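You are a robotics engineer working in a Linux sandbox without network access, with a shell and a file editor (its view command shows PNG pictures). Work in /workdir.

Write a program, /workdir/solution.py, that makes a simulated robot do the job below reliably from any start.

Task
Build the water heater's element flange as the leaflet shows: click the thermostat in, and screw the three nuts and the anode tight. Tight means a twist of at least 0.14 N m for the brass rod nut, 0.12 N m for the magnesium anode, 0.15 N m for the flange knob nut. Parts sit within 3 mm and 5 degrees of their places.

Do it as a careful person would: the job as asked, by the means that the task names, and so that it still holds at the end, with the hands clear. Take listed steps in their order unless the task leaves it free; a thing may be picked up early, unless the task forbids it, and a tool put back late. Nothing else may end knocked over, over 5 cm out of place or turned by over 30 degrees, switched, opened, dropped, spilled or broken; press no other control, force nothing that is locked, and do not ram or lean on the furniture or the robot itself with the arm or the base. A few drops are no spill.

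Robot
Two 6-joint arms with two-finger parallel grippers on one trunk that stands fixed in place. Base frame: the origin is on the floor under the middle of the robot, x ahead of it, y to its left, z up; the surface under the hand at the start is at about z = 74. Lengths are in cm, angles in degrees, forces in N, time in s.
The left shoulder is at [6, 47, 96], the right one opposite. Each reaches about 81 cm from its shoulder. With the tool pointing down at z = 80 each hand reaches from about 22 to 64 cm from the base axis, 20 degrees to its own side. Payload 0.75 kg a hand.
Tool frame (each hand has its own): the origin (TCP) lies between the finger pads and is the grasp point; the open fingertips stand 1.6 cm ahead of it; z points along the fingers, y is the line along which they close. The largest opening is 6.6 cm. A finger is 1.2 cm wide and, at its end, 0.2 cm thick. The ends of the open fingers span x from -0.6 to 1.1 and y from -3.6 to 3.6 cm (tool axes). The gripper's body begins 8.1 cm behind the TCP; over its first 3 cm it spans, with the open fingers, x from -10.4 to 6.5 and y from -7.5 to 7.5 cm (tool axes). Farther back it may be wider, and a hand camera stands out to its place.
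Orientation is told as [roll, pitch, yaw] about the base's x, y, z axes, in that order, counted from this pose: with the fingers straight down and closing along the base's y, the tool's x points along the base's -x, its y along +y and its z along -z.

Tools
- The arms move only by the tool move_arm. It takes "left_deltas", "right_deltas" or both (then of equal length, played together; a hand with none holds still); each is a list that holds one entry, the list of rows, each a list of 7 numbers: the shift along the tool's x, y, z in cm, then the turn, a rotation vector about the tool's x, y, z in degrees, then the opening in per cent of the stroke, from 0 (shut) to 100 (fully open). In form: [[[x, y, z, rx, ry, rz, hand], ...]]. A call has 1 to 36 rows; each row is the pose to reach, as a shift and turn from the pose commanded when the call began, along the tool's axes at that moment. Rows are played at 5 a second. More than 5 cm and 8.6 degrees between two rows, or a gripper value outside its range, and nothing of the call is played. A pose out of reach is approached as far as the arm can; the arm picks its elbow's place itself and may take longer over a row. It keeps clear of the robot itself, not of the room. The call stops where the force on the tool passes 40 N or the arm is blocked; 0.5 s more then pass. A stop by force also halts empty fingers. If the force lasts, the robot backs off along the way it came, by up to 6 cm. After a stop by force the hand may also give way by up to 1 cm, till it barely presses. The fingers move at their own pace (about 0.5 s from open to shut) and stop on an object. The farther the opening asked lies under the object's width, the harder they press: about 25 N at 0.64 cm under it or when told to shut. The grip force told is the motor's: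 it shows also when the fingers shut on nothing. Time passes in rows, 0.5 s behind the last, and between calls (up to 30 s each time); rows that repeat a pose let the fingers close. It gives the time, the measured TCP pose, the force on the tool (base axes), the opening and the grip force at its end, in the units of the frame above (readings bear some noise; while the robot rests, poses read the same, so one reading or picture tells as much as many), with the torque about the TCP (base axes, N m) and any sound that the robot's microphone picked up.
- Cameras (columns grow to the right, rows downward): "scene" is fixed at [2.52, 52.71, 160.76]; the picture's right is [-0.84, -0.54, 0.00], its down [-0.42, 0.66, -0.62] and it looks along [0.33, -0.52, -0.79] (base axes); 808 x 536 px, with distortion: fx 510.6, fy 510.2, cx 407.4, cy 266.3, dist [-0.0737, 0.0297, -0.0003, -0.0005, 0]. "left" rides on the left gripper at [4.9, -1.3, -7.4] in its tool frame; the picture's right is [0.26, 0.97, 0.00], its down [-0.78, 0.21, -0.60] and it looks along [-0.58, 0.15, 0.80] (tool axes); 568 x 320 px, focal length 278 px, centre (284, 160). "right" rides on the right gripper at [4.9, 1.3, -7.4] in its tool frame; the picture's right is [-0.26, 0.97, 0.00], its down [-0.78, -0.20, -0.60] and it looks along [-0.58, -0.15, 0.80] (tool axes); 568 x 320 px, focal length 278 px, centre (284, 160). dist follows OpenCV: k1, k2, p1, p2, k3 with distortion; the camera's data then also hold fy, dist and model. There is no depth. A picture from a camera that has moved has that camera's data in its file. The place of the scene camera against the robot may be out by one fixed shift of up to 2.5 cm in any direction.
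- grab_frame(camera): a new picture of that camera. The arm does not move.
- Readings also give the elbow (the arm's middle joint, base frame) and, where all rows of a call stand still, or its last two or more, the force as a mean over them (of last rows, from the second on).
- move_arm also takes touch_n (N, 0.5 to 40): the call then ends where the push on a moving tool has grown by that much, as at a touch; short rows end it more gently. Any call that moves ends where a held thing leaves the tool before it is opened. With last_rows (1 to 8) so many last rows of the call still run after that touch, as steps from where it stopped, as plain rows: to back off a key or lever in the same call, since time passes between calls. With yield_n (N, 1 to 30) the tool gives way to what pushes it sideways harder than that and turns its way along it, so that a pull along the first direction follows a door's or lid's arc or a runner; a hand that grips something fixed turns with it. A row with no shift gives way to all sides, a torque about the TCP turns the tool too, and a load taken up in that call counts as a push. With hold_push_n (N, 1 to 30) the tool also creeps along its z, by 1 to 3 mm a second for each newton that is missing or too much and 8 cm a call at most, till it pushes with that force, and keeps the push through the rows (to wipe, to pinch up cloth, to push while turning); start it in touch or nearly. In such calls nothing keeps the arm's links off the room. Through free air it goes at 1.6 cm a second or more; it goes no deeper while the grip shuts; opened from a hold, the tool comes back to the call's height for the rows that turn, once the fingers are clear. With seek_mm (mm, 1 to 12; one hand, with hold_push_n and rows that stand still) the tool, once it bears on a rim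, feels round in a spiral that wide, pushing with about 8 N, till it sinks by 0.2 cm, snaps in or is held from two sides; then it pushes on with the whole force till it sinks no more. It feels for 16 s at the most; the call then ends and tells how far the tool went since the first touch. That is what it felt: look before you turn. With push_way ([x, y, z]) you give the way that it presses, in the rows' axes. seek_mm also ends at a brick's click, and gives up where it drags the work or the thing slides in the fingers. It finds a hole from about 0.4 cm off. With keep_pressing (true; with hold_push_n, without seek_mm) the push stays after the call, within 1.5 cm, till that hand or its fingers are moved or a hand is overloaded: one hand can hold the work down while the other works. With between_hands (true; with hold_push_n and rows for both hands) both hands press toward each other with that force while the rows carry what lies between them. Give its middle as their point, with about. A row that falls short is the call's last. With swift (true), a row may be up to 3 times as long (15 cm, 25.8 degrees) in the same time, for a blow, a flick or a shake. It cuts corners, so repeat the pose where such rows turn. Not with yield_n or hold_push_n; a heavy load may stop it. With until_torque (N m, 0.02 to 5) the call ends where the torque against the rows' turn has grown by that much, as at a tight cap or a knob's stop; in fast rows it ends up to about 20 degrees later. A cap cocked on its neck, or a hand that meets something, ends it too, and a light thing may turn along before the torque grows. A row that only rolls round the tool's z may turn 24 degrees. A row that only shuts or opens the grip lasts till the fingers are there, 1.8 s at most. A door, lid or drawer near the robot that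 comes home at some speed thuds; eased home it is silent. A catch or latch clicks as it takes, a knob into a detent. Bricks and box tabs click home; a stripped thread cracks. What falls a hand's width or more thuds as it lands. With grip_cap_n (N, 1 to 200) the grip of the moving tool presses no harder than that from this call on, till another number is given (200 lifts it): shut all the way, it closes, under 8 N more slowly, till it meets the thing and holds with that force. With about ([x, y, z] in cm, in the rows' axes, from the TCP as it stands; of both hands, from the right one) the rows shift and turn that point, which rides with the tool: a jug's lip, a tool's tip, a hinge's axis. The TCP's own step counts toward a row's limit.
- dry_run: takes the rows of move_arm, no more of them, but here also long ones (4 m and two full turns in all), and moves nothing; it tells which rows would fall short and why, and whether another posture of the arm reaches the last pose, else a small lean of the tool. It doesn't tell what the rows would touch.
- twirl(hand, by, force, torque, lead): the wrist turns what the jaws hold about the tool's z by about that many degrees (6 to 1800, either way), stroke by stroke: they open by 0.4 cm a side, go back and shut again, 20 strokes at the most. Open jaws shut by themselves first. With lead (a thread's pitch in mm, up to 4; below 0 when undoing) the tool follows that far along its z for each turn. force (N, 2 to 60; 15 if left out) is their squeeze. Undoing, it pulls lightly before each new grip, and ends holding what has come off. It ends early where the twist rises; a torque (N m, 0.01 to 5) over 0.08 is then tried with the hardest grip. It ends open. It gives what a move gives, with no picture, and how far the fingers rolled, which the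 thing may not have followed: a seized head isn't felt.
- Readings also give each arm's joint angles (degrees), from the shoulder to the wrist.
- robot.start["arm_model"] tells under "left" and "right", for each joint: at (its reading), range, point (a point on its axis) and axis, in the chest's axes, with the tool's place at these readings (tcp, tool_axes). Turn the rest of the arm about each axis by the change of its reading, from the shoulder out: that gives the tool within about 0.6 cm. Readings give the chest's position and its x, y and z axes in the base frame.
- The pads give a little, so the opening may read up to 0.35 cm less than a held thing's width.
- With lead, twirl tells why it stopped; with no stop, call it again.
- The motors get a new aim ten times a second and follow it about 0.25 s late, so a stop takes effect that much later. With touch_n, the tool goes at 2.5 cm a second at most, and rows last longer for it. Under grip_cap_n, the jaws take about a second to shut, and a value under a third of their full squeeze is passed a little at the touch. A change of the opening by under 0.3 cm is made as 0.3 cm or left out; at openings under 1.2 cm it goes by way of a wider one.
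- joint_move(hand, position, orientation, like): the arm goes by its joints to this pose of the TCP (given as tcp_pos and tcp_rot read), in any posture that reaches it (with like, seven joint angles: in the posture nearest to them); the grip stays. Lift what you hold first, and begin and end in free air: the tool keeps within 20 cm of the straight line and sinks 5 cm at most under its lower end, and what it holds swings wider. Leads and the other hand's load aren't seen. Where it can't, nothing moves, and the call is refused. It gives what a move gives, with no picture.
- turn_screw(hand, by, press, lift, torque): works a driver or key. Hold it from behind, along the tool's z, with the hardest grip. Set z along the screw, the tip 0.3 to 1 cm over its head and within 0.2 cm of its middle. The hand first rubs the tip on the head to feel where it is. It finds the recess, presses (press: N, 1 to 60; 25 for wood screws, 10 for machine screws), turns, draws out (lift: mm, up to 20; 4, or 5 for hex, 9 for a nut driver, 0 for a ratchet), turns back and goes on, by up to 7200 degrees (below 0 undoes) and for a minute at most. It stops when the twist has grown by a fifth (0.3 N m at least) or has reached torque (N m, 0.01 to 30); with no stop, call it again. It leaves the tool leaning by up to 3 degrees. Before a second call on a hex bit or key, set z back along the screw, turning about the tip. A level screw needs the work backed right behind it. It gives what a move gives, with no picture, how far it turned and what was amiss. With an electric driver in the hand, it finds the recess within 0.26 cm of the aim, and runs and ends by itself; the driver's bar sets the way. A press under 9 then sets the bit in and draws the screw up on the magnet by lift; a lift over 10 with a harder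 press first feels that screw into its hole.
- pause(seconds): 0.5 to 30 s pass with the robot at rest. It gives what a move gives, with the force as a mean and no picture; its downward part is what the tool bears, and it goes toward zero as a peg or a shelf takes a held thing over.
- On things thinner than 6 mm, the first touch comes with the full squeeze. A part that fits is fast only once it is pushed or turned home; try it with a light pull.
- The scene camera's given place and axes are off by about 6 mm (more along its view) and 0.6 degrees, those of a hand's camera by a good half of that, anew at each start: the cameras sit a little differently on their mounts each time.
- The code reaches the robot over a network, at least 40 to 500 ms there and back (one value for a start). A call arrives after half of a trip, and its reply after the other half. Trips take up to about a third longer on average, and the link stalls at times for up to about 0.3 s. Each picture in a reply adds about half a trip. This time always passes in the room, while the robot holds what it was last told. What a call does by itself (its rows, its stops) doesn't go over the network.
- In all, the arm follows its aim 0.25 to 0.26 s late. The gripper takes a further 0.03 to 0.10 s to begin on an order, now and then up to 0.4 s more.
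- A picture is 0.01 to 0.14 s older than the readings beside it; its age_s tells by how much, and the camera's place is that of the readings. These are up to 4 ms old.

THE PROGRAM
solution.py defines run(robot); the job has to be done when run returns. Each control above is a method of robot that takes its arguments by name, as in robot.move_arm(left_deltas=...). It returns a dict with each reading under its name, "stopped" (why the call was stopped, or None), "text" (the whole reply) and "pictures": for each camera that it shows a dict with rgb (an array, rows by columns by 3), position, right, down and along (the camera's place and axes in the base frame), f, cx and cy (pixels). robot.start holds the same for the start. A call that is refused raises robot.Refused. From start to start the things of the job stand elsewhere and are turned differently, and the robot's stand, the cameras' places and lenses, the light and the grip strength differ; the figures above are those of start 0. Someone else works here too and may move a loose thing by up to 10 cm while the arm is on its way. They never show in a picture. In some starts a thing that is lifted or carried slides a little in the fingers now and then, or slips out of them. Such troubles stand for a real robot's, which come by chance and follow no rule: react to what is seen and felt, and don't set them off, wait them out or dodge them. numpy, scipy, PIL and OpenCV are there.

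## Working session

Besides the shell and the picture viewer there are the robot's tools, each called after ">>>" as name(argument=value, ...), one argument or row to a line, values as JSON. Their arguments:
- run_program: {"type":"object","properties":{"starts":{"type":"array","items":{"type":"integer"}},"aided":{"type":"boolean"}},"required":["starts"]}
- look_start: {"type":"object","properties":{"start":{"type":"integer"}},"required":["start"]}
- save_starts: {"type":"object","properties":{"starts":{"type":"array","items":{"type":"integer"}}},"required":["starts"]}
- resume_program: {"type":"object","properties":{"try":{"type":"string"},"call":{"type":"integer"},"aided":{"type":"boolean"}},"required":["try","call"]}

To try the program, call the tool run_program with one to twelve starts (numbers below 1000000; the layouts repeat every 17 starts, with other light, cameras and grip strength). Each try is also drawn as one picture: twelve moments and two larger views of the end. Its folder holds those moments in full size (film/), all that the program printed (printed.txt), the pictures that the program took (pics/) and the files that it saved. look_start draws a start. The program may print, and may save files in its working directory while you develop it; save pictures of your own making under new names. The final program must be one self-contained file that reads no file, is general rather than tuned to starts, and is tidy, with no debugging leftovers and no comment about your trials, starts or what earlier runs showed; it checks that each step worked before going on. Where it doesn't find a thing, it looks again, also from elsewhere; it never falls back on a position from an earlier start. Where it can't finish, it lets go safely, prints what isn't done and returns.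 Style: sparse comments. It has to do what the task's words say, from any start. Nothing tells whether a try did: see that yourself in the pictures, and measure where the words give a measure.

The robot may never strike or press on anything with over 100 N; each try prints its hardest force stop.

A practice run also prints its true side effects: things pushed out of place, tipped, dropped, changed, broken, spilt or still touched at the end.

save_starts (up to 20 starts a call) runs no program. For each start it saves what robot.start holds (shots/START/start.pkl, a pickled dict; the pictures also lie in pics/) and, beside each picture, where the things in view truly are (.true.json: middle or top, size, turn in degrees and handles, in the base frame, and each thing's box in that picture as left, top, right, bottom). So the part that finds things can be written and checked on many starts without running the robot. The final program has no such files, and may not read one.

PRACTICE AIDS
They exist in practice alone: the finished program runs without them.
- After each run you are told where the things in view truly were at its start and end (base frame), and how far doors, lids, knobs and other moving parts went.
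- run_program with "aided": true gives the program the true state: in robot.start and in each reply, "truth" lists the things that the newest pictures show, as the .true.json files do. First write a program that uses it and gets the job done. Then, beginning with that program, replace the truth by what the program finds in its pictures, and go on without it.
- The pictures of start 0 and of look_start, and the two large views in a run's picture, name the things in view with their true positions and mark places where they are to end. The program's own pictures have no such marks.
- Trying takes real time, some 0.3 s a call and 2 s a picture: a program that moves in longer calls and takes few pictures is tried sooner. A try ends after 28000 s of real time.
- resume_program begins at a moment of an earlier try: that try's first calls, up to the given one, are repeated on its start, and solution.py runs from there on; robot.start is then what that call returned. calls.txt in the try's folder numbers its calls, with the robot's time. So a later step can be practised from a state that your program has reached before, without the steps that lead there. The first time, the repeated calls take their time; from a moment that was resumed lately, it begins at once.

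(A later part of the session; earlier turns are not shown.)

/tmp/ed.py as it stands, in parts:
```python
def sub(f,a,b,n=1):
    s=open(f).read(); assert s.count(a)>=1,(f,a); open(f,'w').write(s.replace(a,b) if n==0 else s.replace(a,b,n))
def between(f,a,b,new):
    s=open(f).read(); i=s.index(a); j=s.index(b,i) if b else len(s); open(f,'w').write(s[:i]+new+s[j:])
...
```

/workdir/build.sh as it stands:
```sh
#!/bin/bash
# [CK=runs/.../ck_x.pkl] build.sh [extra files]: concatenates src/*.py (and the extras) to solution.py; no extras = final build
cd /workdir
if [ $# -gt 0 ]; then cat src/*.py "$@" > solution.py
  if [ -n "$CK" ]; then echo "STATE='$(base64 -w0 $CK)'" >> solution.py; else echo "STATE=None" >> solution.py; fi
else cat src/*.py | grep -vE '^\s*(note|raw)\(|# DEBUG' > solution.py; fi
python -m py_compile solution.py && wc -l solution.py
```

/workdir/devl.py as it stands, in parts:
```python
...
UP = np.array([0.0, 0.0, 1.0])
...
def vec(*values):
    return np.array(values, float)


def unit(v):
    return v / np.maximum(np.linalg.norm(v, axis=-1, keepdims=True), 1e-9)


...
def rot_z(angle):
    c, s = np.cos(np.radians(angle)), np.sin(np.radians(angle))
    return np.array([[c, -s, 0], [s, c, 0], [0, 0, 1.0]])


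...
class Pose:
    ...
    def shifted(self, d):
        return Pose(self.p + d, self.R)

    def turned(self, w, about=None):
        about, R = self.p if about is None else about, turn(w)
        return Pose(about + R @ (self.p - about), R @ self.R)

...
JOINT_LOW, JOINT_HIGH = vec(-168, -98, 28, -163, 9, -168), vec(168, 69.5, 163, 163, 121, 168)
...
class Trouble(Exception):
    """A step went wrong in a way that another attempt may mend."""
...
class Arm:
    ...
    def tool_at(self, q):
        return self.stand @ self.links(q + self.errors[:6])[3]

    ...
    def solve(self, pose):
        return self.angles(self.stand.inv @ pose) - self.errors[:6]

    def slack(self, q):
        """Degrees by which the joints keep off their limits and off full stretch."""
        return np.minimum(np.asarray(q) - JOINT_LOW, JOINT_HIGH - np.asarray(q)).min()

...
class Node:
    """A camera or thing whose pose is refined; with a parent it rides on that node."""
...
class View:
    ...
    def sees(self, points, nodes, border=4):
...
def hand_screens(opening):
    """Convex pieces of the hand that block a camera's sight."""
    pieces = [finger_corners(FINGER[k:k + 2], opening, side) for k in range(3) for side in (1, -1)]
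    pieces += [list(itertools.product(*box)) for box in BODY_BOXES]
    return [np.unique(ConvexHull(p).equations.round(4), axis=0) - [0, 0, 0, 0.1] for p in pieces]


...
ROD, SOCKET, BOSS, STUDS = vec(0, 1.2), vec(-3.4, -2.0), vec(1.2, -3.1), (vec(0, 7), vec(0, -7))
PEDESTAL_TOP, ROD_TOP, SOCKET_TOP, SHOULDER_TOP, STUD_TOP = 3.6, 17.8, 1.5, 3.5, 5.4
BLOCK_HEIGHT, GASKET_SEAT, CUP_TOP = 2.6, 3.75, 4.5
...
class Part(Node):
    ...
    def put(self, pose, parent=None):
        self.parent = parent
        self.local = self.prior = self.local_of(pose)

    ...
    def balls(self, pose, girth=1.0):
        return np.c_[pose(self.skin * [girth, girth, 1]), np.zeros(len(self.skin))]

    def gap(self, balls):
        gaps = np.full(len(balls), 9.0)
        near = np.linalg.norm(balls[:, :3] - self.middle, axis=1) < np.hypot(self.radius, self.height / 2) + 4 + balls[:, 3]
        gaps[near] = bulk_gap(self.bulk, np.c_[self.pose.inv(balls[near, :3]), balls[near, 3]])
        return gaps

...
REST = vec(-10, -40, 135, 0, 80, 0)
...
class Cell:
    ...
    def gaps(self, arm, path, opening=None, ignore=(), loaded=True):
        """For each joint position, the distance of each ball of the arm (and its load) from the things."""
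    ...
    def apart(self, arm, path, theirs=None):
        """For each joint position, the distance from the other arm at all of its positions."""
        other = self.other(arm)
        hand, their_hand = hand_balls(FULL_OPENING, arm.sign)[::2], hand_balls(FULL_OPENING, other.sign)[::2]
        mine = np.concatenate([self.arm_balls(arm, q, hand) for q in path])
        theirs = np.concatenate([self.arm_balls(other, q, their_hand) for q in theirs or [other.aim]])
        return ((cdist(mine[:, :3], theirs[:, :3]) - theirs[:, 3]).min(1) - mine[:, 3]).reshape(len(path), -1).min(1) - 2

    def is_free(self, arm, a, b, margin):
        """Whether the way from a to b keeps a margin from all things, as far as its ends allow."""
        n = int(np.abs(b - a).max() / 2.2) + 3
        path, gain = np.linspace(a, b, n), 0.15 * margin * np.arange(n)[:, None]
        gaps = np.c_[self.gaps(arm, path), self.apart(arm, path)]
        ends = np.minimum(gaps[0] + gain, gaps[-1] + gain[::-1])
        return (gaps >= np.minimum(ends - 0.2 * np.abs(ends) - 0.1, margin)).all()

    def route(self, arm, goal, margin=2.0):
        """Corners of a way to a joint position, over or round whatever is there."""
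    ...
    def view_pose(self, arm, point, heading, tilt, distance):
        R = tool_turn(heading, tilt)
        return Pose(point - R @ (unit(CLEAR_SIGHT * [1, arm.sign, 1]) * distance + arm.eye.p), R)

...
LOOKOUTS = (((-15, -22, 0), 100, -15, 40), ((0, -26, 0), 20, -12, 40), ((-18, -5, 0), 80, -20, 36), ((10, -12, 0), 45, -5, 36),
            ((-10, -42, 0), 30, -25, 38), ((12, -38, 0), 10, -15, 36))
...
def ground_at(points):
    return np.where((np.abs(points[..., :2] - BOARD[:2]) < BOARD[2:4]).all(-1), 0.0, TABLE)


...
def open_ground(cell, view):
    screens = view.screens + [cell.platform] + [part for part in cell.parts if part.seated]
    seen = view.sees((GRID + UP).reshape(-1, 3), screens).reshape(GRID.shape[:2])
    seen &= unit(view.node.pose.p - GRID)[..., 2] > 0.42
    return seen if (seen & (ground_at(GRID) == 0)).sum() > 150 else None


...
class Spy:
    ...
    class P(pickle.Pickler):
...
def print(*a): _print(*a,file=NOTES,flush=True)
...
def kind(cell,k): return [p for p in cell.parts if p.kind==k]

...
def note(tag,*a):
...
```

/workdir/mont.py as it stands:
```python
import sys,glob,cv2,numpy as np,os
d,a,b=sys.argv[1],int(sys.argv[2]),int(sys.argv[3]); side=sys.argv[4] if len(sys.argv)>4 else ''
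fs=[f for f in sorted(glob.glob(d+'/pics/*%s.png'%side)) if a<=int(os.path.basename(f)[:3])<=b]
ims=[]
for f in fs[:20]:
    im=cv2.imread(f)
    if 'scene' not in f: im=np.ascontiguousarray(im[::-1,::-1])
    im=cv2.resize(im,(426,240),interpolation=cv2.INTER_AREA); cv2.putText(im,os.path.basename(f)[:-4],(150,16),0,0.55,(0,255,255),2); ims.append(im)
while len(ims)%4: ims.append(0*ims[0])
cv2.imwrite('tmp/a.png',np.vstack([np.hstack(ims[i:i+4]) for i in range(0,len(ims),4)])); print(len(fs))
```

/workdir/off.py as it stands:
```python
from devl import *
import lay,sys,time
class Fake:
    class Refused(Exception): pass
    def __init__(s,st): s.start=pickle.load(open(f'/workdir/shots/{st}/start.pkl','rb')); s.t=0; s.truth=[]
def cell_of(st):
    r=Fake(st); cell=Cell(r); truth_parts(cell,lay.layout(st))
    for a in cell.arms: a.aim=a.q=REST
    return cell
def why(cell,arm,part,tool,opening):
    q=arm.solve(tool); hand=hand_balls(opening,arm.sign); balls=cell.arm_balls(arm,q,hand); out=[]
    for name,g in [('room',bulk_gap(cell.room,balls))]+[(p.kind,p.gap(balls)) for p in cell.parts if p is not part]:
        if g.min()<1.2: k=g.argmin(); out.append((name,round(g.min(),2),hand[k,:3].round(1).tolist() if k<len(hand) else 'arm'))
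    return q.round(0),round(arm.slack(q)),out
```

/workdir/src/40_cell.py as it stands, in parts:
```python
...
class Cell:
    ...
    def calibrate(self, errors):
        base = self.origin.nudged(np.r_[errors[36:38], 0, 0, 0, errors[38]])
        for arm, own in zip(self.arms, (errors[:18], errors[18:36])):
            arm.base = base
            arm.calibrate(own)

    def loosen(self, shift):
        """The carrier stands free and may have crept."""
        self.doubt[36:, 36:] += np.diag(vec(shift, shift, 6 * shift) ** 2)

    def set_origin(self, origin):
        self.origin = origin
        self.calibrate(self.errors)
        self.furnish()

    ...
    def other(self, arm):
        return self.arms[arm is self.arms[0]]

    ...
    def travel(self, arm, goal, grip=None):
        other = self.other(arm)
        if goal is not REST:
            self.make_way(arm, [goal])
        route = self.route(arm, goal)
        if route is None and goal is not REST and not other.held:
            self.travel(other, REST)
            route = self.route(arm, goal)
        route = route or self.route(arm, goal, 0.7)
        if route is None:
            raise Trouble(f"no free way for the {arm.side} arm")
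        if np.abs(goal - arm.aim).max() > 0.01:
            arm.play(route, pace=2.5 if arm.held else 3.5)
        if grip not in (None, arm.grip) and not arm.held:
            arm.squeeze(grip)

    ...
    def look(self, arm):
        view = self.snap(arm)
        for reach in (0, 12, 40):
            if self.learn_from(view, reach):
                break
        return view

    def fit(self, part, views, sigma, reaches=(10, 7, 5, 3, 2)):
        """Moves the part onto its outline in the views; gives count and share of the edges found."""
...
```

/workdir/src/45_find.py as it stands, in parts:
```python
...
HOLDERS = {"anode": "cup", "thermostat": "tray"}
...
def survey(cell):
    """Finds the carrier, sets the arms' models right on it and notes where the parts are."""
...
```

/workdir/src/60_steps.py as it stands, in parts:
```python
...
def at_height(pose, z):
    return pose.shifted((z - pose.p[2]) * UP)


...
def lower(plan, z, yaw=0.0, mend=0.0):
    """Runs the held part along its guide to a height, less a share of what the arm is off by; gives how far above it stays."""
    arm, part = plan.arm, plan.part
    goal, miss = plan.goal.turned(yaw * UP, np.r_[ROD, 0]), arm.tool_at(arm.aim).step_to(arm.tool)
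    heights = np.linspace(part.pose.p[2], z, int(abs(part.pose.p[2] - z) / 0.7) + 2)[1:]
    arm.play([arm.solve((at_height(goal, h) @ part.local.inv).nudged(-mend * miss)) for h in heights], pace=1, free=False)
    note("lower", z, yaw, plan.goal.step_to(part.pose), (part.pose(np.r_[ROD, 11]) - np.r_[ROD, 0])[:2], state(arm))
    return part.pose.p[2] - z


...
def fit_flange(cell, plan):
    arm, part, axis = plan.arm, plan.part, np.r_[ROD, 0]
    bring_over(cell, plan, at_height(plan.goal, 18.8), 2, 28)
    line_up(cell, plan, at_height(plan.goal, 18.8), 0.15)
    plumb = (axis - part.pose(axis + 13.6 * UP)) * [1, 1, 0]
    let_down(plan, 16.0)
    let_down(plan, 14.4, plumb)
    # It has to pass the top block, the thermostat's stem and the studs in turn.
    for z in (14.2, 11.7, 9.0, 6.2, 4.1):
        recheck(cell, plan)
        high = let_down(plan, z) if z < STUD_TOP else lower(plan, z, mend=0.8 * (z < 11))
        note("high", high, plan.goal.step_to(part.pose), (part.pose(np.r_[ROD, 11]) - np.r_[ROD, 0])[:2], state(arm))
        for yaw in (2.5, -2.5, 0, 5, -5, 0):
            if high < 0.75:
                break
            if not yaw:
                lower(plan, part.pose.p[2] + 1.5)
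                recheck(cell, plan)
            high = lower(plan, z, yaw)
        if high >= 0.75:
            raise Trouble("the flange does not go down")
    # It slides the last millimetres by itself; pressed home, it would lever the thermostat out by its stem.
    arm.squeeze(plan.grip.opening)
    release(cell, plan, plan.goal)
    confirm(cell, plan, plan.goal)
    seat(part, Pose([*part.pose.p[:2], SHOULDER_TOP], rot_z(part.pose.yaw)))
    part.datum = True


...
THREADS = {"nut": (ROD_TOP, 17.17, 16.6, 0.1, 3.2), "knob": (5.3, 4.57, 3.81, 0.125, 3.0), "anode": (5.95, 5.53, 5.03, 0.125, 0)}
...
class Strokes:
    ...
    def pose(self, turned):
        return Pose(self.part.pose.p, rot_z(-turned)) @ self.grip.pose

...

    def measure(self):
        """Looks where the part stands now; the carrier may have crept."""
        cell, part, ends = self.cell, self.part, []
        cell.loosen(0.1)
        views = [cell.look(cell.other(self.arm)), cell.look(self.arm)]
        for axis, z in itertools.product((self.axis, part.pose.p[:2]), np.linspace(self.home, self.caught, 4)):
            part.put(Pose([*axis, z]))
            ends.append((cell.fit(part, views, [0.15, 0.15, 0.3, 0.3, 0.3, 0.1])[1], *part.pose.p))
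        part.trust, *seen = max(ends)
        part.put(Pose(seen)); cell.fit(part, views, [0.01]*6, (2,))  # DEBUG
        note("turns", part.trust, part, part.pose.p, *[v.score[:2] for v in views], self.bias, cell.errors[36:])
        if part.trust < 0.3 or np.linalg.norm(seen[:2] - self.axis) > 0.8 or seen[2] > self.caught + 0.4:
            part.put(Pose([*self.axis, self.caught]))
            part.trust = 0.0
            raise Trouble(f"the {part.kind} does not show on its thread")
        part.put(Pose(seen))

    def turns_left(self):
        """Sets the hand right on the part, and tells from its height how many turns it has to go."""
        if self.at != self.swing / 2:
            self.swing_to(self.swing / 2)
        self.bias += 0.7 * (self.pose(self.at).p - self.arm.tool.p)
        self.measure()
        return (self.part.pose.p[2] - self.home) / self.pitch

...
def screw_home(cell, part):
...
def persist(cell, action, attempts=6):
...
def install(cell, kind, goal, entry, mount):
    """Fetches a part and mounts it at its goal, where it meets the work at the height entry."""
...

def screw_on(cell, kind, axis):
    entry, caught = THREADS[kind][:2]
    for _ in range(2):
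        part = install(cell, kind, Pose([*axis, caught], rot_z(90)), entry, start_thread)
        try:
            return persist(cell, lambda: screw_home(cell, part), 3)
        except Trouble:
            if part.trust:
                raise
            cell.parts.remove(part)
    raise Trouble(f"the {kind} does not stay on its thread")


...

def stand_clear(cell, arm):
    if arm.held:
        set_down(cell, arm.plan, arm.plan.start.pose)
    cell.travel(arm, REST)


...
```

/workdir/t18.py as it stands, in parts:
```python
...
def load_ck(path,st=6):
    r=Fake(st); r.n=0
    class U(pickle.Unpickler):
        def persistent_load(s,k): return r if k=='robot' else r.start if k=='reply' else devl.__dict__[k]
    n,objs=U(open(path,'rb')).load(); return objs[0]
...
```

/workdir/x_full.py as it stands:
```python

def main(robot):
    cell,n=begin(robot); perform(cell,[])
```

View /workdir/tmp/a.png

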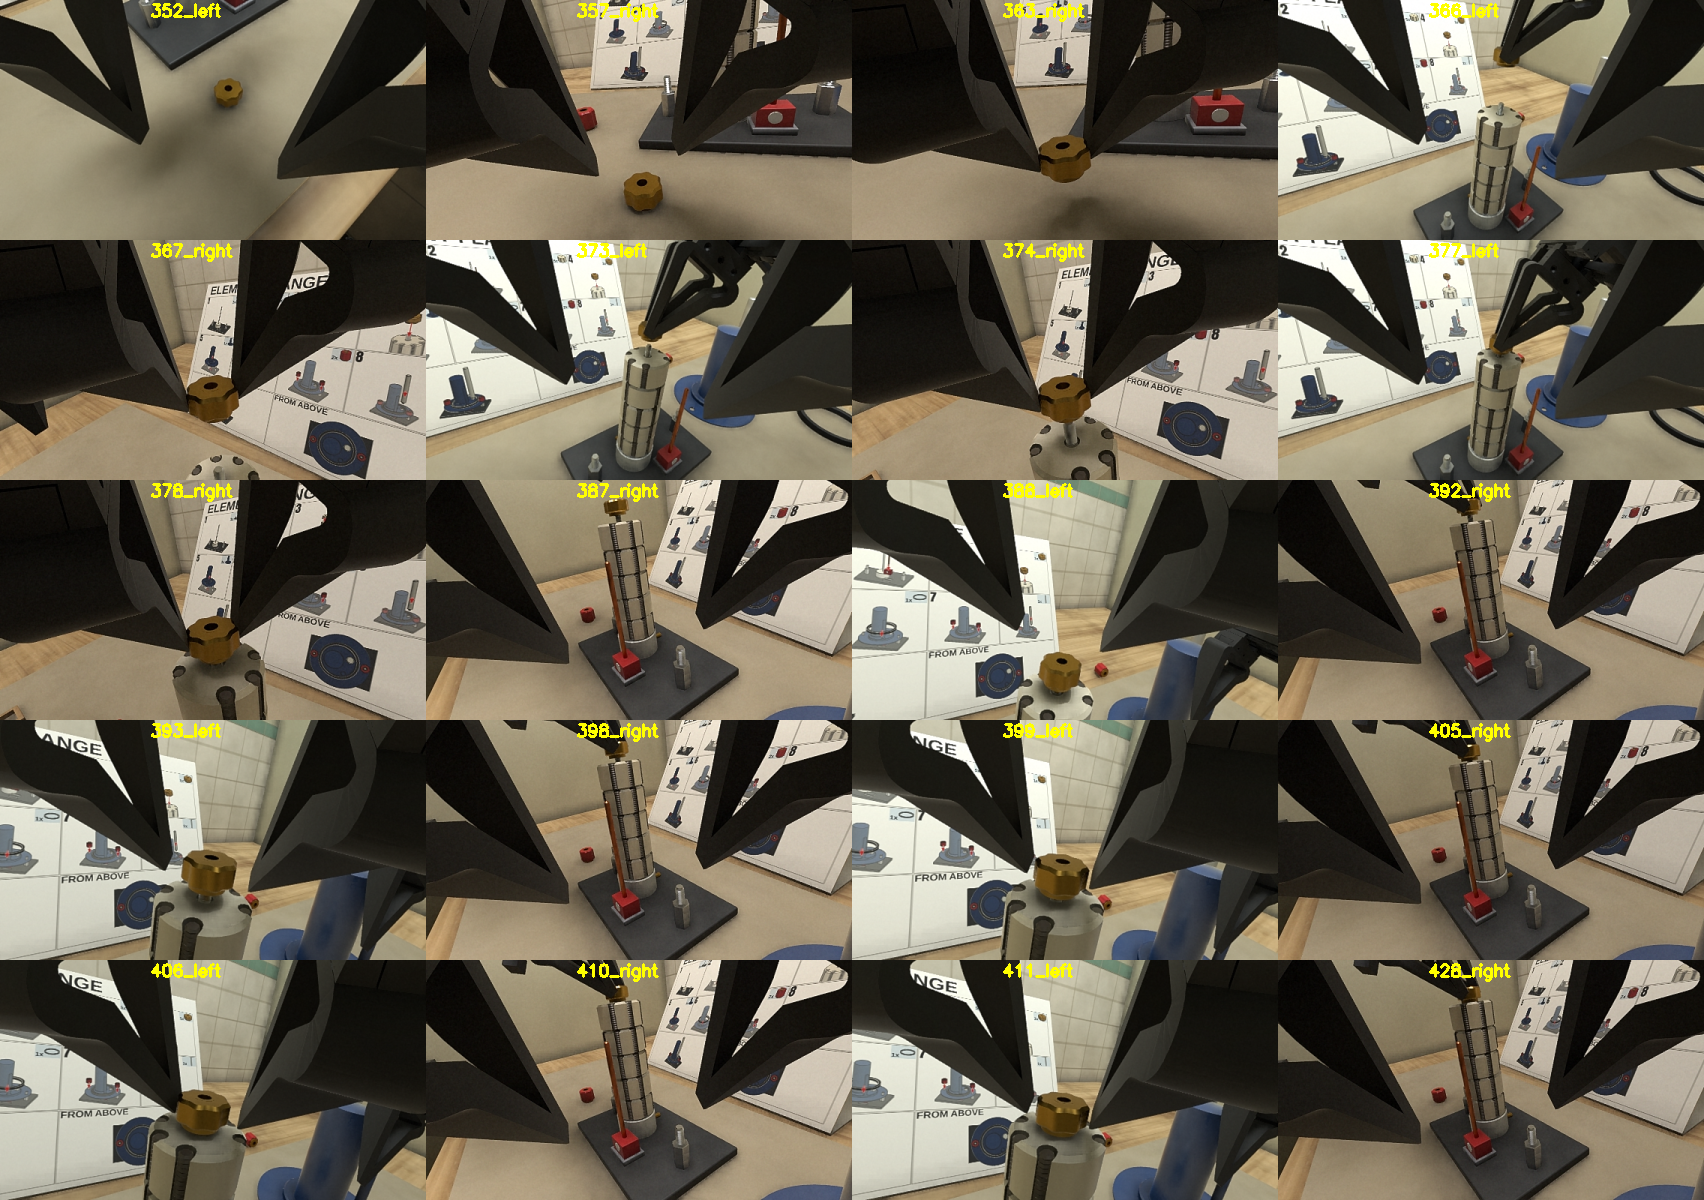

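```bash
cd /workdir && python mont.py runs/035_start127 428 501
```

```text
14
```

View /workdir/tmp/a.png

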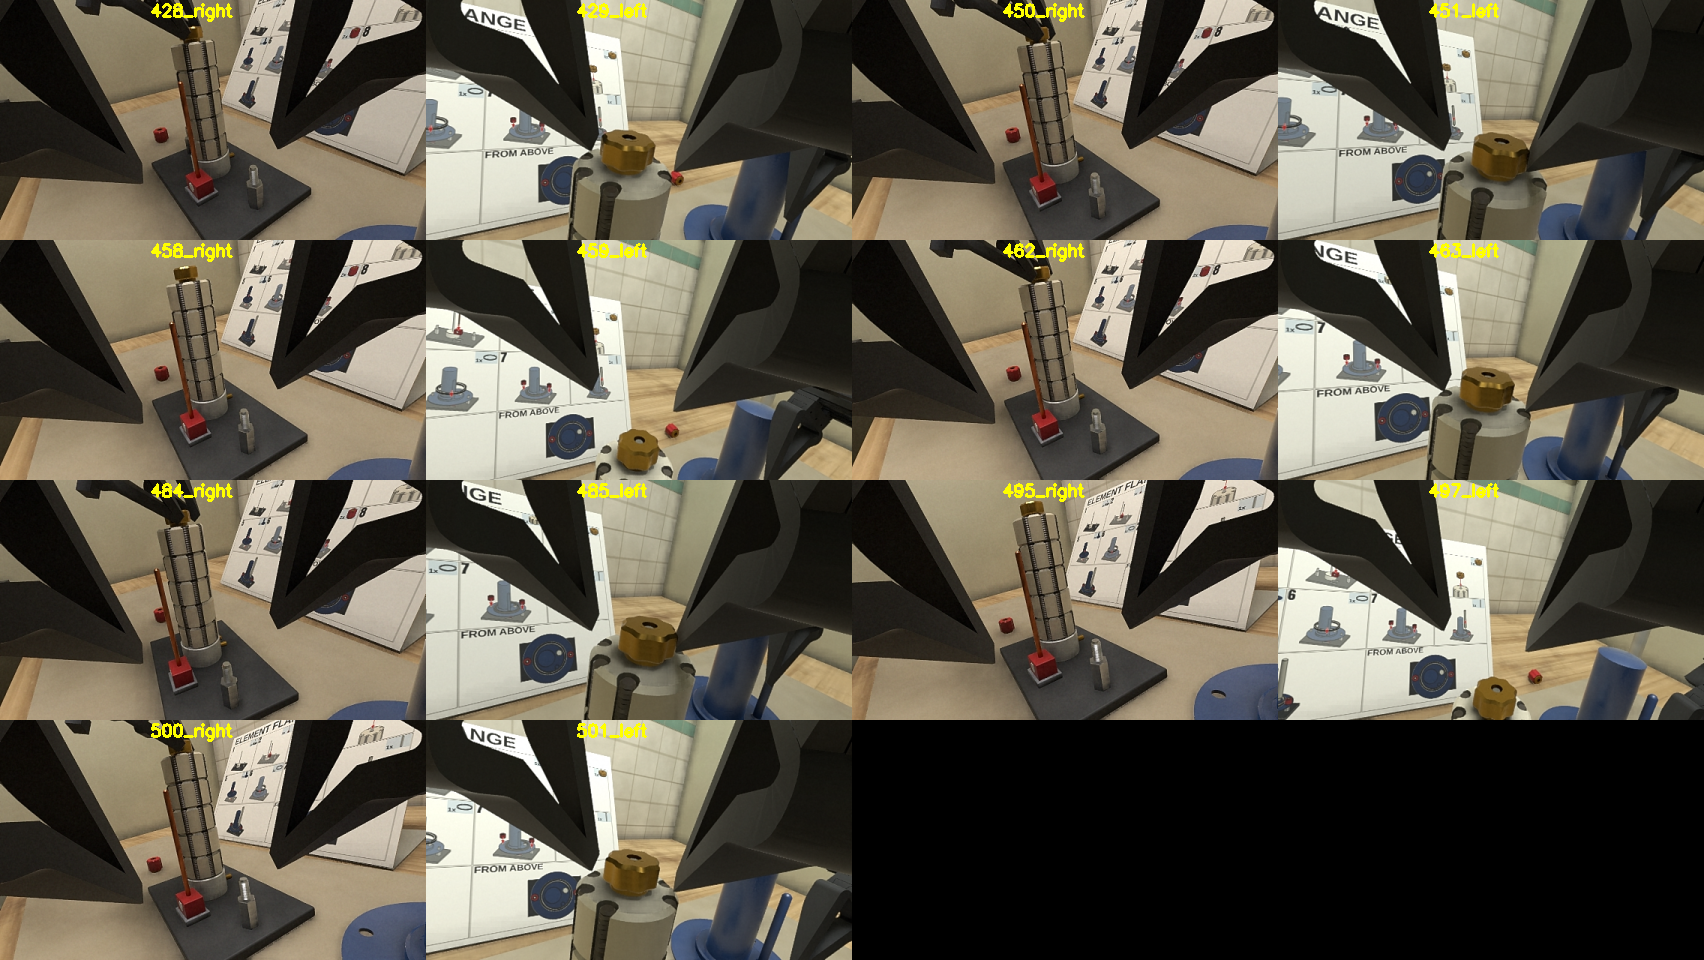

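```bash
cd /workdir && ls runs/035_start126/pics | grep png | awk -F_ '$1>=575' | tr '\n' ' ' | cut -c1-900; python mont.py runs/035_start126 600 668
```

```text
589_right.png 590_left.png 602_right.png 603_left.png 606_right.png 610_scene.png 613_left.png 615_left.png 617_left.png 619_left.png 621_left.png 623_left.png 626_right.png 628_right.png 630_right.png 632_right.png 634_right.png 636_right.png 638_scene.png 640_left.png 642_left.png 644_left.png 646_left.png 648_left.png 650_left.png 653_right.png 655_right.png 657_right.png 659_right.png 661_right.png 663_right.png 665_scene.png 667_left.png 669_left.png 671_left.png 673_left.png 675_left.png 677_left.png 680_right.png 682_right.png 684_right.png 686_right.png 688_right.png 690_right.png 692_scene.png 694_left.png 696_left.png 698_left.png 700_left.png 702_left.png 704_left.png 707_right.png 709_right.png 711_right.png 713_right.png 715_right.png 717_right.png 719_scene.png 721_left.png 723_left.png 725_left.png 727_left.png 729_left.png 731_left.png 734_right.png 736_right.png 738_righ
31
```

View /workdir/tmp/a.png

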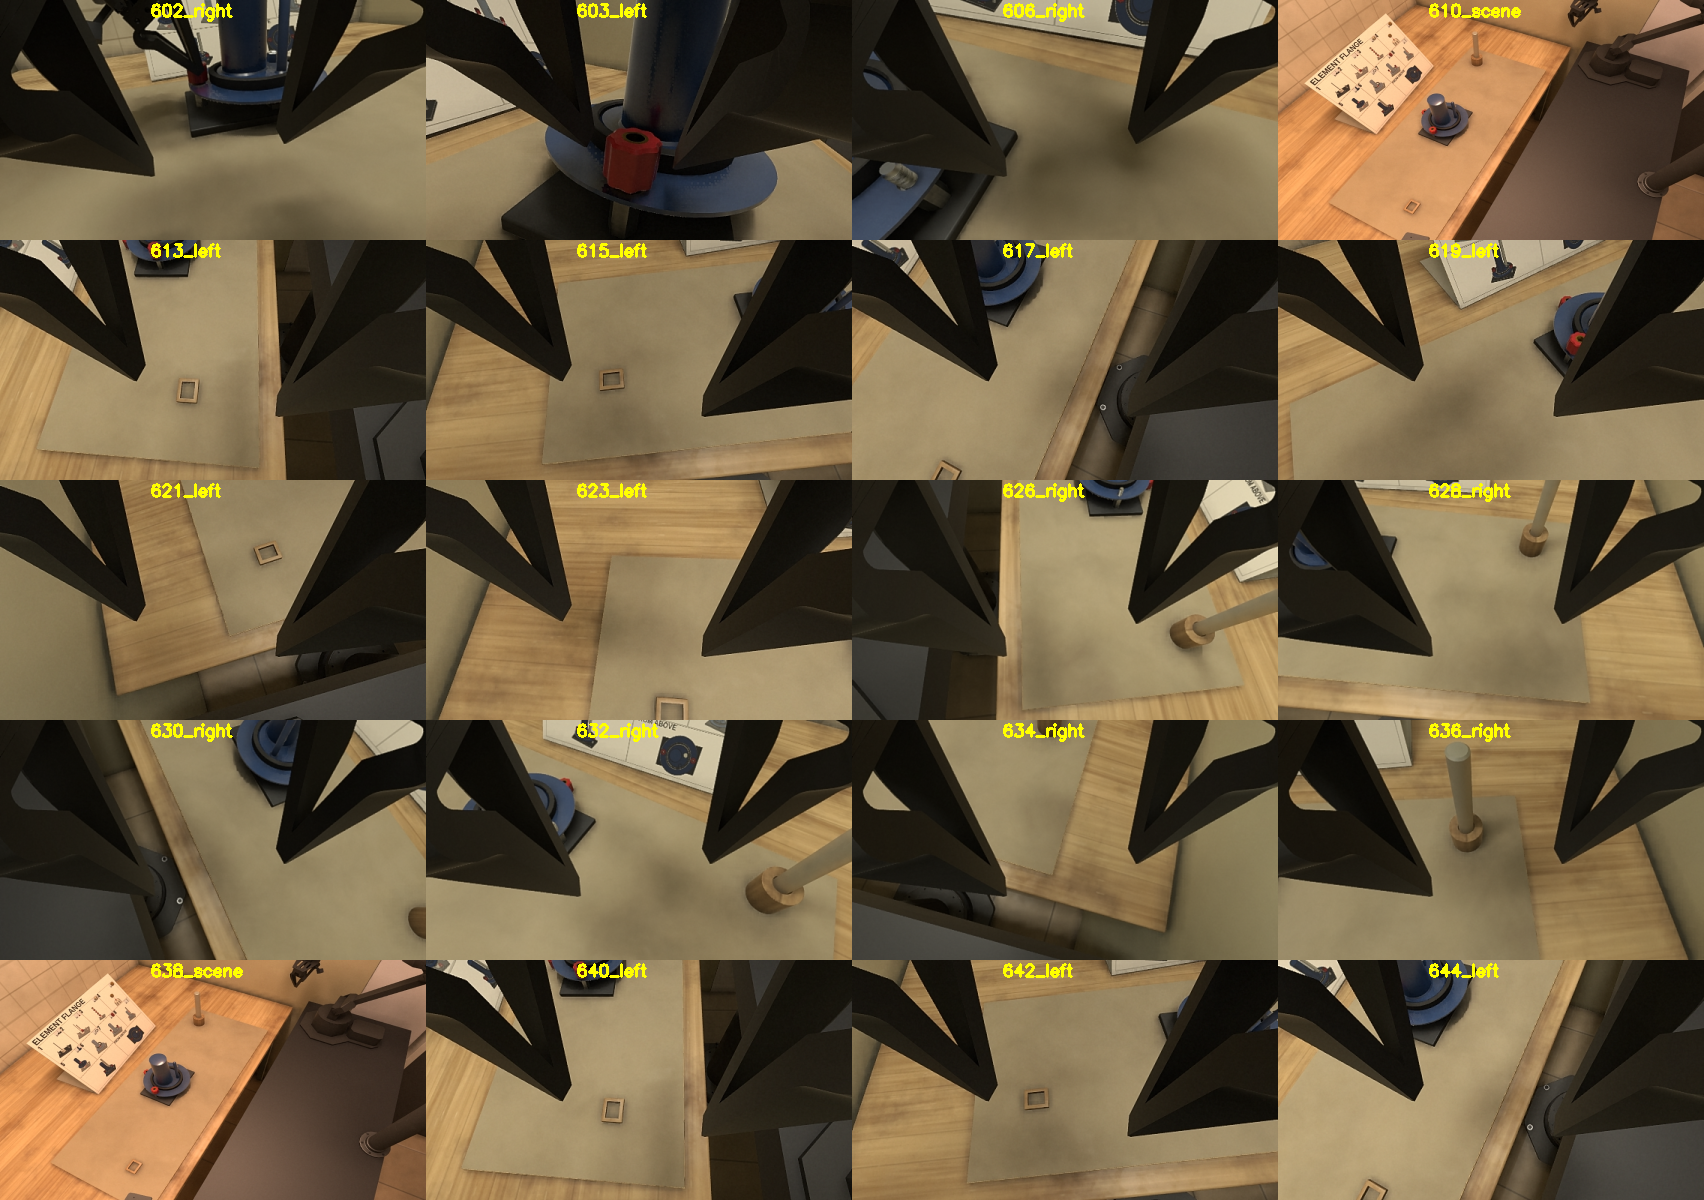

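```bash
cd /workdir && cat t18.py | head -30; cat > t32.py <<'E'
from t18 import *
cell=load_ck('runs/036_start122/ck_anode.pkl'); arm=cell.arms[0]
print(arm.aim,arm.grip,arm.tool.p,cell.arms[1].aim,cell.arms[1].tool.p,cell.leaflet_span)
print('gap',cell.gaps(arm,[arm.aim]).min(),'apart',cell.apart(arm,[arm.aim]),'rest',cell.gaps(arm,[REST]).min())
tool=arm.tool_at(arm.aim)
for h,b in ((5, 0), (2, 6), (12, 0), (12, 7), (22, 2), (24, 9)):
    v=np.clip(arm.solve(tool.shifted(h*UP-b*tool.R[:,2])),JOINT_LOW,JOINT_HIGH)
    print(h,b,v,cell.gaps(arm,[v]).min(),cell.apart(arm,[v]),cell.is_free(arm,arm.aim,v,2),cell.is_free(arm,v,REST,2),cell.is_free(arm,v,REST,0.7))
print(cell.route(cell.arms[1],REST))
E
python t32.py; sed -n 335,356p runs/035_start130/calls.txt | awk '{printf "%s:%s:%s ", $1,$2,substr($4,1,2)}'; echo;  grep -c . runs/035_start130/calls.txt; grep grab_frame runs/035_start130/calls.txt | awk '$1<350' | wc -l;  ls runs/035_start130/pics | grep png | sed -n '105,135p' | tr '\n' ' '
```

```text
from off import *
import devl,base64,io
from builtins import print
def load_ck(path,st=6):
    r=Fake(st); r.n=0
    class U(pickle.Unpickler):
        def persistent_load(s,k): return r if k=='robot' else r.start if k=='reply' else devl.__dict__[k]
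    n,objs=U(open(path,'rb')).load(); return objs[0]
if __name__=='__main__':
    cell=load_ck('runs/034_start108/ck_knob_nut_1.pkl')
    print(cell.origin.p,cell.room[2],cell.errors[36:])
    p=cell.loose('knob')[0]; print(p.pose.p,p.middle,p.pose.lean)
    p.put(Pose([-22.89,-5.35,0.36],rot_z(177.9)@rot_y(90))); print(p.middle)
    goal=Pose([0,-7,4.57],rot_z(90)); start,end=Access(cell,p,p.pose),Access(cell,p,goal,5.3+3.2-4.57)
    for arm in cell.arms:
        for fam in grips('knob'):
            r=start.ratings(arm,fam); e=end.ratings(arm,fam); i=r.argmax()
            print(arm.side,fam[0].tilt,fam[0].pose.p.round(1),'%.2f h%d end %.2f'%(r.max(),fam[i].heading,e.max()), why(cell,arm,p,p.pose@fam[i].pose,fam[i].opening)[1:] if r.max()>-1 else '')
[ 67.39  65.43  35.04 -32.96  74.71  88.94] 6.6 [-12.82  -7.82   4.79] [46.34 26.81 73.91 -7.79 29.1   9.29] [-0.85 -5.32 26.12] [-19, 28]
gap 3.9156766995574155 apart [3.7] rest 9.0
5 0 [ 67.36  62.08  32.06 -32.19  80.    85.4 ] 7.76150560386043 [0.3] True False False
2 6 [ 70.48  58.76  34.69 -32.29  82.26  87.67] 9.0 [1.44] True False False
12 0 [ 67.32  66.04  28.   -31.77  94.66  76.1 ] 6.140401104049779 [2.02] True False False
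12 7 [ 70.95  60.57  28.   -32.72 101.16  76.1 ] 9.0 [1.49] False False False
22 2 [ 68.29  55.75  28.   -32.85 103.83  71.26] 9.0 [-1.56] False False False
24 9 [ 71.93  49.34  28.   -34.72 110.97  70.33] 9.0 [3.19] False True True
[array([-10., -40., 135.,   0.,  80.,   0.])]
335:656.3:mo 336:660.4:mo 337:662.6:mo 338:665.1:mo 339:665.4:gr 340:665.8:gr 341:668.9:mo 342:670.2:mo 343:674.2:mo 344:676.0:mo 345:680.1:mo 346:681.5:mo 347:684.0:mo 348:685.1:mo 349:686.5:mo 350:687.4:jo 351:689.4:mo 352:690.7:mo 353:693.7:mo 354:695.9:mo 355:697.5:mo 356:697.7:gr 
802
121
310_left.png 311_right.png 315_left.png 316_right.png 320_left.png 321_right.png 324_left.png 325_right.png 333_right.png 334_left.png 337_right.png 338_left.png 344_right.png 345_left.png 351_right.png 352_left.png 369_right.png 370_left.png 385_right.png 386_left.png 403_right.png 404_left.png 407_right.png 409_right.png 412_right.png 417_right.png 419_right.png 426_right.png 428_right.png 431_right.png 436_right.png 
```

```bash
cd /workdir && python - <<'E'
from ed import *
sub(C,'''        if route is None and goal is not REST and not other.held:
''','''        if route is None and not other.held and (goal is not REST or self.route(other, REST)):
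''')
sub(C,'''    def set_origin(self, origin):''','''    def follow_carrier(self, before):
        """Books the creep since the errors were as before on the carrier, so that the frame stays with the board."""
        crept = self.arms[0].base
        self.errors[36:] = before[36:]
        self.calibrate(self.errors)
        for part in self.parts:
            if part.seated and part.kind not in HOLDERS.values():
                part.put(self.arms[0].base.inv @ crept @ part.pose)

    def set_origin(self, origin):''')
between(F,'''    def measure(self):''','''    def turns_left(self):''','''    def measure(self):
        """Looks where the part stands now; the carrier may have crept, a little or far."""
        cell, part, noted = self.cell, self.part, self.part.pose.p[:2]
        for creep in (0.1, 0.5, 1.0):
            cell.loosen(creep)
            views, ends = [cell.look(cell.other(self.arm)), cell.look(self.arm)], []
            for axis, z in itertools.product((self.axis, noted), np.linspace(self.home, self.caught, 4)):
                part.put(Pose([*axis, z]))
                ends.append((cell.fit(part, views, [0.15, 0.15, 0.3, 0.3, 0.3, 0.1])[1], *part.pose.p))
            part.trust, *seen = max(ends)
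            part.put(Pose(seen)); cell.fit(part, views, [0.01]*6, (2,))  # DEBUG
            note("turns", part.trust, part, part.pose.p, *[v.score[:2] for v in views], self.bias, cell.errors[36:])
            if part.trust > 0.3 and np.linalg.norm(seen[:2] - self.axis) < 0.8 and seen[2] < self.caught + 0.4:
                return part.put(Pose(seen))
            part.put(Pose([*self.axis, self.caught]))
        part.trust = 0.0
        raise Trouble(f"the {part.kind} does not show on its thread")

''')
between(F,'def screw_on(cell, kind, axis):','def stand_clear(','''def screw_on(cell, kind, place):
    entry, caught = THREADS[kind][:2]
    for _ in range(2):
        goal = Pose([*on_work(cell, "flange" if kind == "anode" else "carrier", place, 0).p[:2], caught], rot_z(90))
        part, errors = install(cell, kind, goal, entry, start_thread), cell.errors.copy()
        try:
            return persist(cell, lambda: screw_home(cell, part), 3)
        except Trouble:
            if part.trust:
                raise
            cell.parts.remove(part)
        finally:
            cell.follow_carrier(errors)
    raise Trouble(f"the {kind} does not stay on its thread")


def leaflet(cell):
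    """The steps of the job, each with what it is to bring about."""
    blocks = [Pose([*ROD, PEDESTAL_TOP + level * BLOCK_HEIGHT]) for level in range(5)]
    return [("finding the carrier", lambda: persist(cell, lambda: survey(cell), 2)),
            ("thermostat", lambda: install(cell, "thermostat", Pose([*SOCKET, 1.0]), SOCKET_TOP, click_thermostat)),
            *[(f"block {n}", functools.partial(install, cell, "block", goal, ROD_TOP, stack_block))
              for n, goal in enumerate(blocks, 1)],
            ("rod nut", lambda: screw_on(cell, "nut", ROD)),
            ("flange", lambda: install(cell, "flange", on_work(cell, "carrier", (0, 0), SHOULDER_TOP), 18.1, fit_flange)),
            ("gasket", lambda: install(cell, "gasket", on_work(cell, "flange", (0, 0), 4.45), 19.1, fit_gasket)),
            *[(f"knob nut {n}", functools.partial(screw_on, cell, "knob", stud)) for n, stud in enumerate(STUDS, 1)],
            ("anode", lambda: screw_on(cell, "anode", BOSS))]


''')
sub(F,'''def screw_on(cell, kind, place):''','''def on_work(cell, kind, place, z):
    """The pose at a height over a place on a seated part."""
    return at_height(next(part for part in cell.parts if part.kind == kind and part.seated).pose @ Pose([*place, 0]), z)


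def screw_on(cell, kind, place):''')
sub(F,'''Pose([*on_work(cell, "flange" if kind == "anode" else "carrier", place, 0).p[:2], caught], rot_z(90))''','''Pose(on_work(cell, "flange" if kind == "anode" else "carrier", place, caught).p, rot_z(90))''')
sub(F,'goal, miss = plan.goal.turned(yaw * UP, np.r_[ROD, 0]), arm','goal, miss = plan.goal.turned(yaw * UP, plan.goal([*ROD, 0])), arm')
sub(F,'plumb = (axis - part.pose(axis + 13.6 * UP))','plumb = (plan.goal(axis) - part.pose(axis + 13.6 * UP))')
E
grep -n "ROD\|STUDS\|SOCKET\|BOSS" src/40_cell.py src/45_find.py src/50_grasp.py src/60_steps.py | grep -v "note(" | cut -c1-190; cat off.py | head -50
```

```text
src/45_find.py:189:        maps, r = colours(cell, view, seen), np.hypot(x - ROD[0], y - ROD[1])
src/50_grasp.py:33:    axis, asides = ROD if kind == "flange" else vec(0, 0), (5.12, -5.12) if kind == "gasket" else (0,)
src/60_steps.py:14:        near += [start @ Pose().turned(yaw * UP, np.r_[ROD, 0]) for yaw in (-12, -6, 6, 12)]
src/60_steps.py:205:    mouth = np.r_[ROD, 0] * bool(arm.load)
src/60_steps.py:244:    goal, miss = plan.goal.turned(yaw * UP, plan.goal([*ROD, 0])), arm.tool_at(arm.aim).step_to(arm.tool)
src/60_steps.py:279:    thread_on(cell, plan, SOCKET_TOP, 0.15)
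src/60_steps.py:291:    thread_on(cell, plan, ROD_TOP, 0.3)
src/60_steps.py:300:    arm, part, axis = plan.arm, plan.part, np.r_[ROD, 0]
src/60_steps.py:346:THREADS = {"nut": (ROD_TOP, 17.17, 16.6, 0.1, 3.2), "knob": (5.3, 4.57, 3.81, 0.125, 3.0), "anode": (5.95, 5.53, 5.03, 0.125, 0)}
src/60_steps.py:573:    blocks = [Pose([*ROD, PEDESTAL_TOP + level * BLOCK_HEIGHT]) for level in range(5)]
src/60_steps.py:575:            ("thermostat", lambda: install(cell, "thermostat", Pose([*SOCKET, 1.0]), SOCKET_TOP, click_thermostat)),
src/60_steps.py:576:            *[(f"block {n}", functools.partial(install, cell, "block", goal, ROD_TOP, stack_block))
src/60_steps.py:578:            ("rod nut", lambda: screw_on(cell, "nut", ROD)),
src/60_steps.py:581:            *[(f"knob nut {n}", functools.partial(screw_on, cell, "knob", stud)) for n, stud in enumerate(STUDS, 1)],
src/60_steps.py:582:            ("anode", lambda: screw_on(cell, "anode", BOSS))]
from devl import *
import lay,sys,time
class Fake:
    class Refused(Exception): pass
    def __init__(s,st): s.start=pickle.load(open(f'/workdir/shots/{st}/start.pkl','rb')); s.t=0; s.truth=[]
def cell_of(st):
    r=Fake(st); cell=Cell(r); truth_parts(cell,lay.layout(st))
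    for a in cell.arms: a.aim=a.q=REST
    return cell
def why(cell,arm,part,tool,opening):
    q=arm.solve(tool); hand=hand_balls(opening,arm.sign); balls=cell.arm_balls(arm,q,hand); out=[]
    for name,g in [('room',bulk_gap(cell.room,balls))]+[(p.kind,p.gap(balls)) for p in cell.parts if p is not part]:
        if g.min()<1.2: k=g.argmin(); out.append((name,round(g.min(),2),hand[k,:3].round(1).tolist() if k<len(hand) else 'arm'))
    return q.round(0),round(arm.slack(q)),out
```

```bash
cd /workdir && ./build.sh x_tools.py x_full.py && cp solution.py devl.py && cat > t33.py <<'E'
from t18 import *
def assembled(st):
    cell=cell_of(st); keep=[p for p in cell.parts if p.kind in ('anode','cup','carrier','tray')]; cell.parts=keep
    for k,p in (('flange',[0,0,3.5]),('gasket',[0,0,3.75])):
        q=Part(k,Pose(p)); q.seated=True; cell.parts.append(q)
    kind(cell,'tray')[0].seated=True
    c=kind(cell,'cup')[0]; c.put(c.pose,kind(cell,'anode')[0])
    return cell
XS,YS=np.arange(-26,21,2.0),np.arange(-50,51,2.0)
def cover(cell,arm,look):
    point,heading,tilt,distance=look
    q=arm.solve(cell.view_pose(arm,vec(1,arm.sign,1)*point,arm.sign*heading,tilt,distance))
    if not(arm.slack(q)>3 and cell.gaps(arm,[q]).min()>2): return None
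    view=View(cell.robot.start['pictures'][arm.side],Node(arm.tool_at(q)@arm.eye))
    view.screens=[Node(arm.eye.inv,parent=view.node,screens=hand_screens(6.6))]
    if open_ground(cell,view) is None: return np.zeros((len(XS),len(YS)),bool)
    k=Part('knob',Pose()); P=np.array([[x,y,0] for x in XS for y in YS]); P[:,2]=ground_at(P)
    pts=(P[:,None]+k.skin*[1.3,1.3,1]).reshape(-1,3)
    s=view.sees(pts,view.screens+[cell.platform]+cell.parts).reshape(len(P),-1).mean(1)
    d=view.node.pose.p-P
    return ((s>0.8)&(np.linalg.norm(d,axis=1)<48)&(unit(d)[:,2]>0.45)).reshape(len(XS),len(YS))
def show(cell,n):
    k=Part('knob',Pose())
    for i,x in list(enumerate(XS))[::-1]:
        print('%4d '%x+''.join('#' if min(p.gap(k.balls(Pose([x,y,0]))).min() for p in cell.parts)<0.2 else '.' if not n[i,j] else str(min(9,n[i,j])) for j,y in list(enumerate(YS))[::-1]))
if __name__=='__main__':
  for st in (0,3):
    cell=assembled(st); n=0; ok=[]
    for arm in cell.arms:
        for look in LOOKOUTS:
            c=cover(cell,arm,look); ok.append(int(c is not None)); n=n+(c.astype(int) if c is not None else 0)
    print(st,ok); show(cell,n)
E
python t33.py
```

```text
2223 solution.py
0 [1, 1, 1, 1, 1, 1, 1, 1, 1, 1, 1, 1]
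  20 11122221111111.11111111112111111111111111....211111
  18 11122221111111.111111111222111111111.11111..1211111
  16 1112222211111.1111111112222211111111.11111.11111111
  14 1122333332211.11111111222222211111111.1121.11222211
  12 1122333343321121111112222222221111112122222.122221.
  10 .122344444221232221111111.1111111222321223###23221.
   8 .1323444443223322222111.....11122222322333###23231.
   6 12334344444333332222###########22222332244###243311
   4 11334455543333332222###########22222333344###443311
   2 12333356553333322222###########22222333335565333311
   0 22333345554443322332###########23322334445544333321
  -2 22333344444444533332###########33333544444444333322
  -4 22233344554666644411###########12445666644543333222
  -6 3223333###5556544411###########11444665555443333223
  -8 3323334###44433332112222222222211233344444443333233
 -10 2223233###44333222232222222222232232334443333223222
 -12 2223333###43333322333322222223333213333443333333222
 -14 222333333323333222224333222233422222333333333333222
 -16 222333333223333222223233222332322222333323333333222
 -18 222333332222333222223222222222322222333222333333222
 -20 222333322222333333344332222223443333333222233333222
 -22 111222212222233333443333323333344333332222212222111
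 -24 111222....11122222343333222333343222221111...222111
 -26 ...................................................
3 [1, 1, 1, 1, 1, 1, 1, 1, 1, 1, 1, 1]
  20 11122211111111.11111111112111111111111111....211111
  18 111222211111111111111111222111111111.11111..1211111
  16 1112222211111.1111111112222211111111111111.11111111
  14 1122333322211.11111111222222211111111.1121.11222211
  12 1122333343221121111112222222221111112122222.1222211
  10 .122344443221232221111111.1111111222321222###23221.
   8 .1323444433223322222111.....11122222322333###23231.
   6 12334444444333322222###########22222332244###243311
   4 12334555543333322222###########22222333344###443311
   2 12333356553333322222###########22222333335565333321
   0 22333345554443323332###########23322334445544333321
  -2 22333344444445533332###########33333544444444333322
  -4 22233344555666644421###########12445666534544333222
  -6 2223334###5556544411###########11444665555443333222
  -8 3323334###44443332112222222222211233344444443333233
 -10 2222223###44433322232222222222222232334443333222222
 -12 2223333###44333322333322222222333223333443333333222
 -14 222333333333333222224332222233422222333333333333222
 -16 222333333323333222223233222332322222333323333333222
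 -18 222333333222333222223222222222322222333222333333222
 -20 222333332222333333344322222222343333333222233333222
 -22 111222212222233333443333322333344333332222212222111
 -24 111222....11122222343333222333343222221111...222111
 -26 111121......1222223322222222222332222211.....222111
```

```bash
cd /workdir && cat > t34.py <<'E'
from t33 import *
cells=[assembled(st) for st in (0,3,4)]
i=[list(XS).index(x) for x in (8,10,12)]; j=[list(YS).index(y) for y in (-4,-2,0,2,4)]
R=[]
for look in itertools.product([(9,-1,0),(10,2,0)],(60,70,80,90,100),(0,10,20,30,40),(24,30,36)):
    g=[]
    for cell in cells:
        for arm in cell.arms:
            c=cover(cell,arm,look); g.append(-1 if c is None else c[np.ix_(i,j)].sum())
    R.append((min(g),sum(g),look,g))
for r in sorted(R,reverse=True)[:12]: print(r[2],list(map(int,r[3])))
E
python t34.py
```

```text
((9, -1, 0), 90, 10, 36) [12, 12, 12, 12, 12, 12]
((10, 2, 0), 90, 20, 36) [9, 9, 9, 9, 9, 9]
((10, 2, 0), 80, 10, 36) [9, 9, 9, 9, 9, 9]
((9, -1, 0), 80, 10, 36) [9, 9, 9, 9, 9, 9]
((9, -1, 0), 80, 10, 30) [9, 9, 9, 9, 9, 9]
((10, 2, 0), 70, 10, 36) [8, 8, 8, 8, 8, 8]
((10, 2, 0), 70, 10, 30) [8, 8, 8, 8, 8, 8]
((9, -1, 0), 70, 10, 36) [8, 8, 8, 8, 8, 8]
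((9, -1, 0), 70, 10, 30) [8, 8, 8, 8, 8, 8]
((10, 2, 0), 80, 20, 36) [7, 7, 7, 7, 7, 7]
((10, 2, 0), 80, 20, 30) [7, 7, 7, 7, 7, 7]
((9, -1, 0), 70, 0, 36) [7, 7, 7, 7, 7, 7]
```

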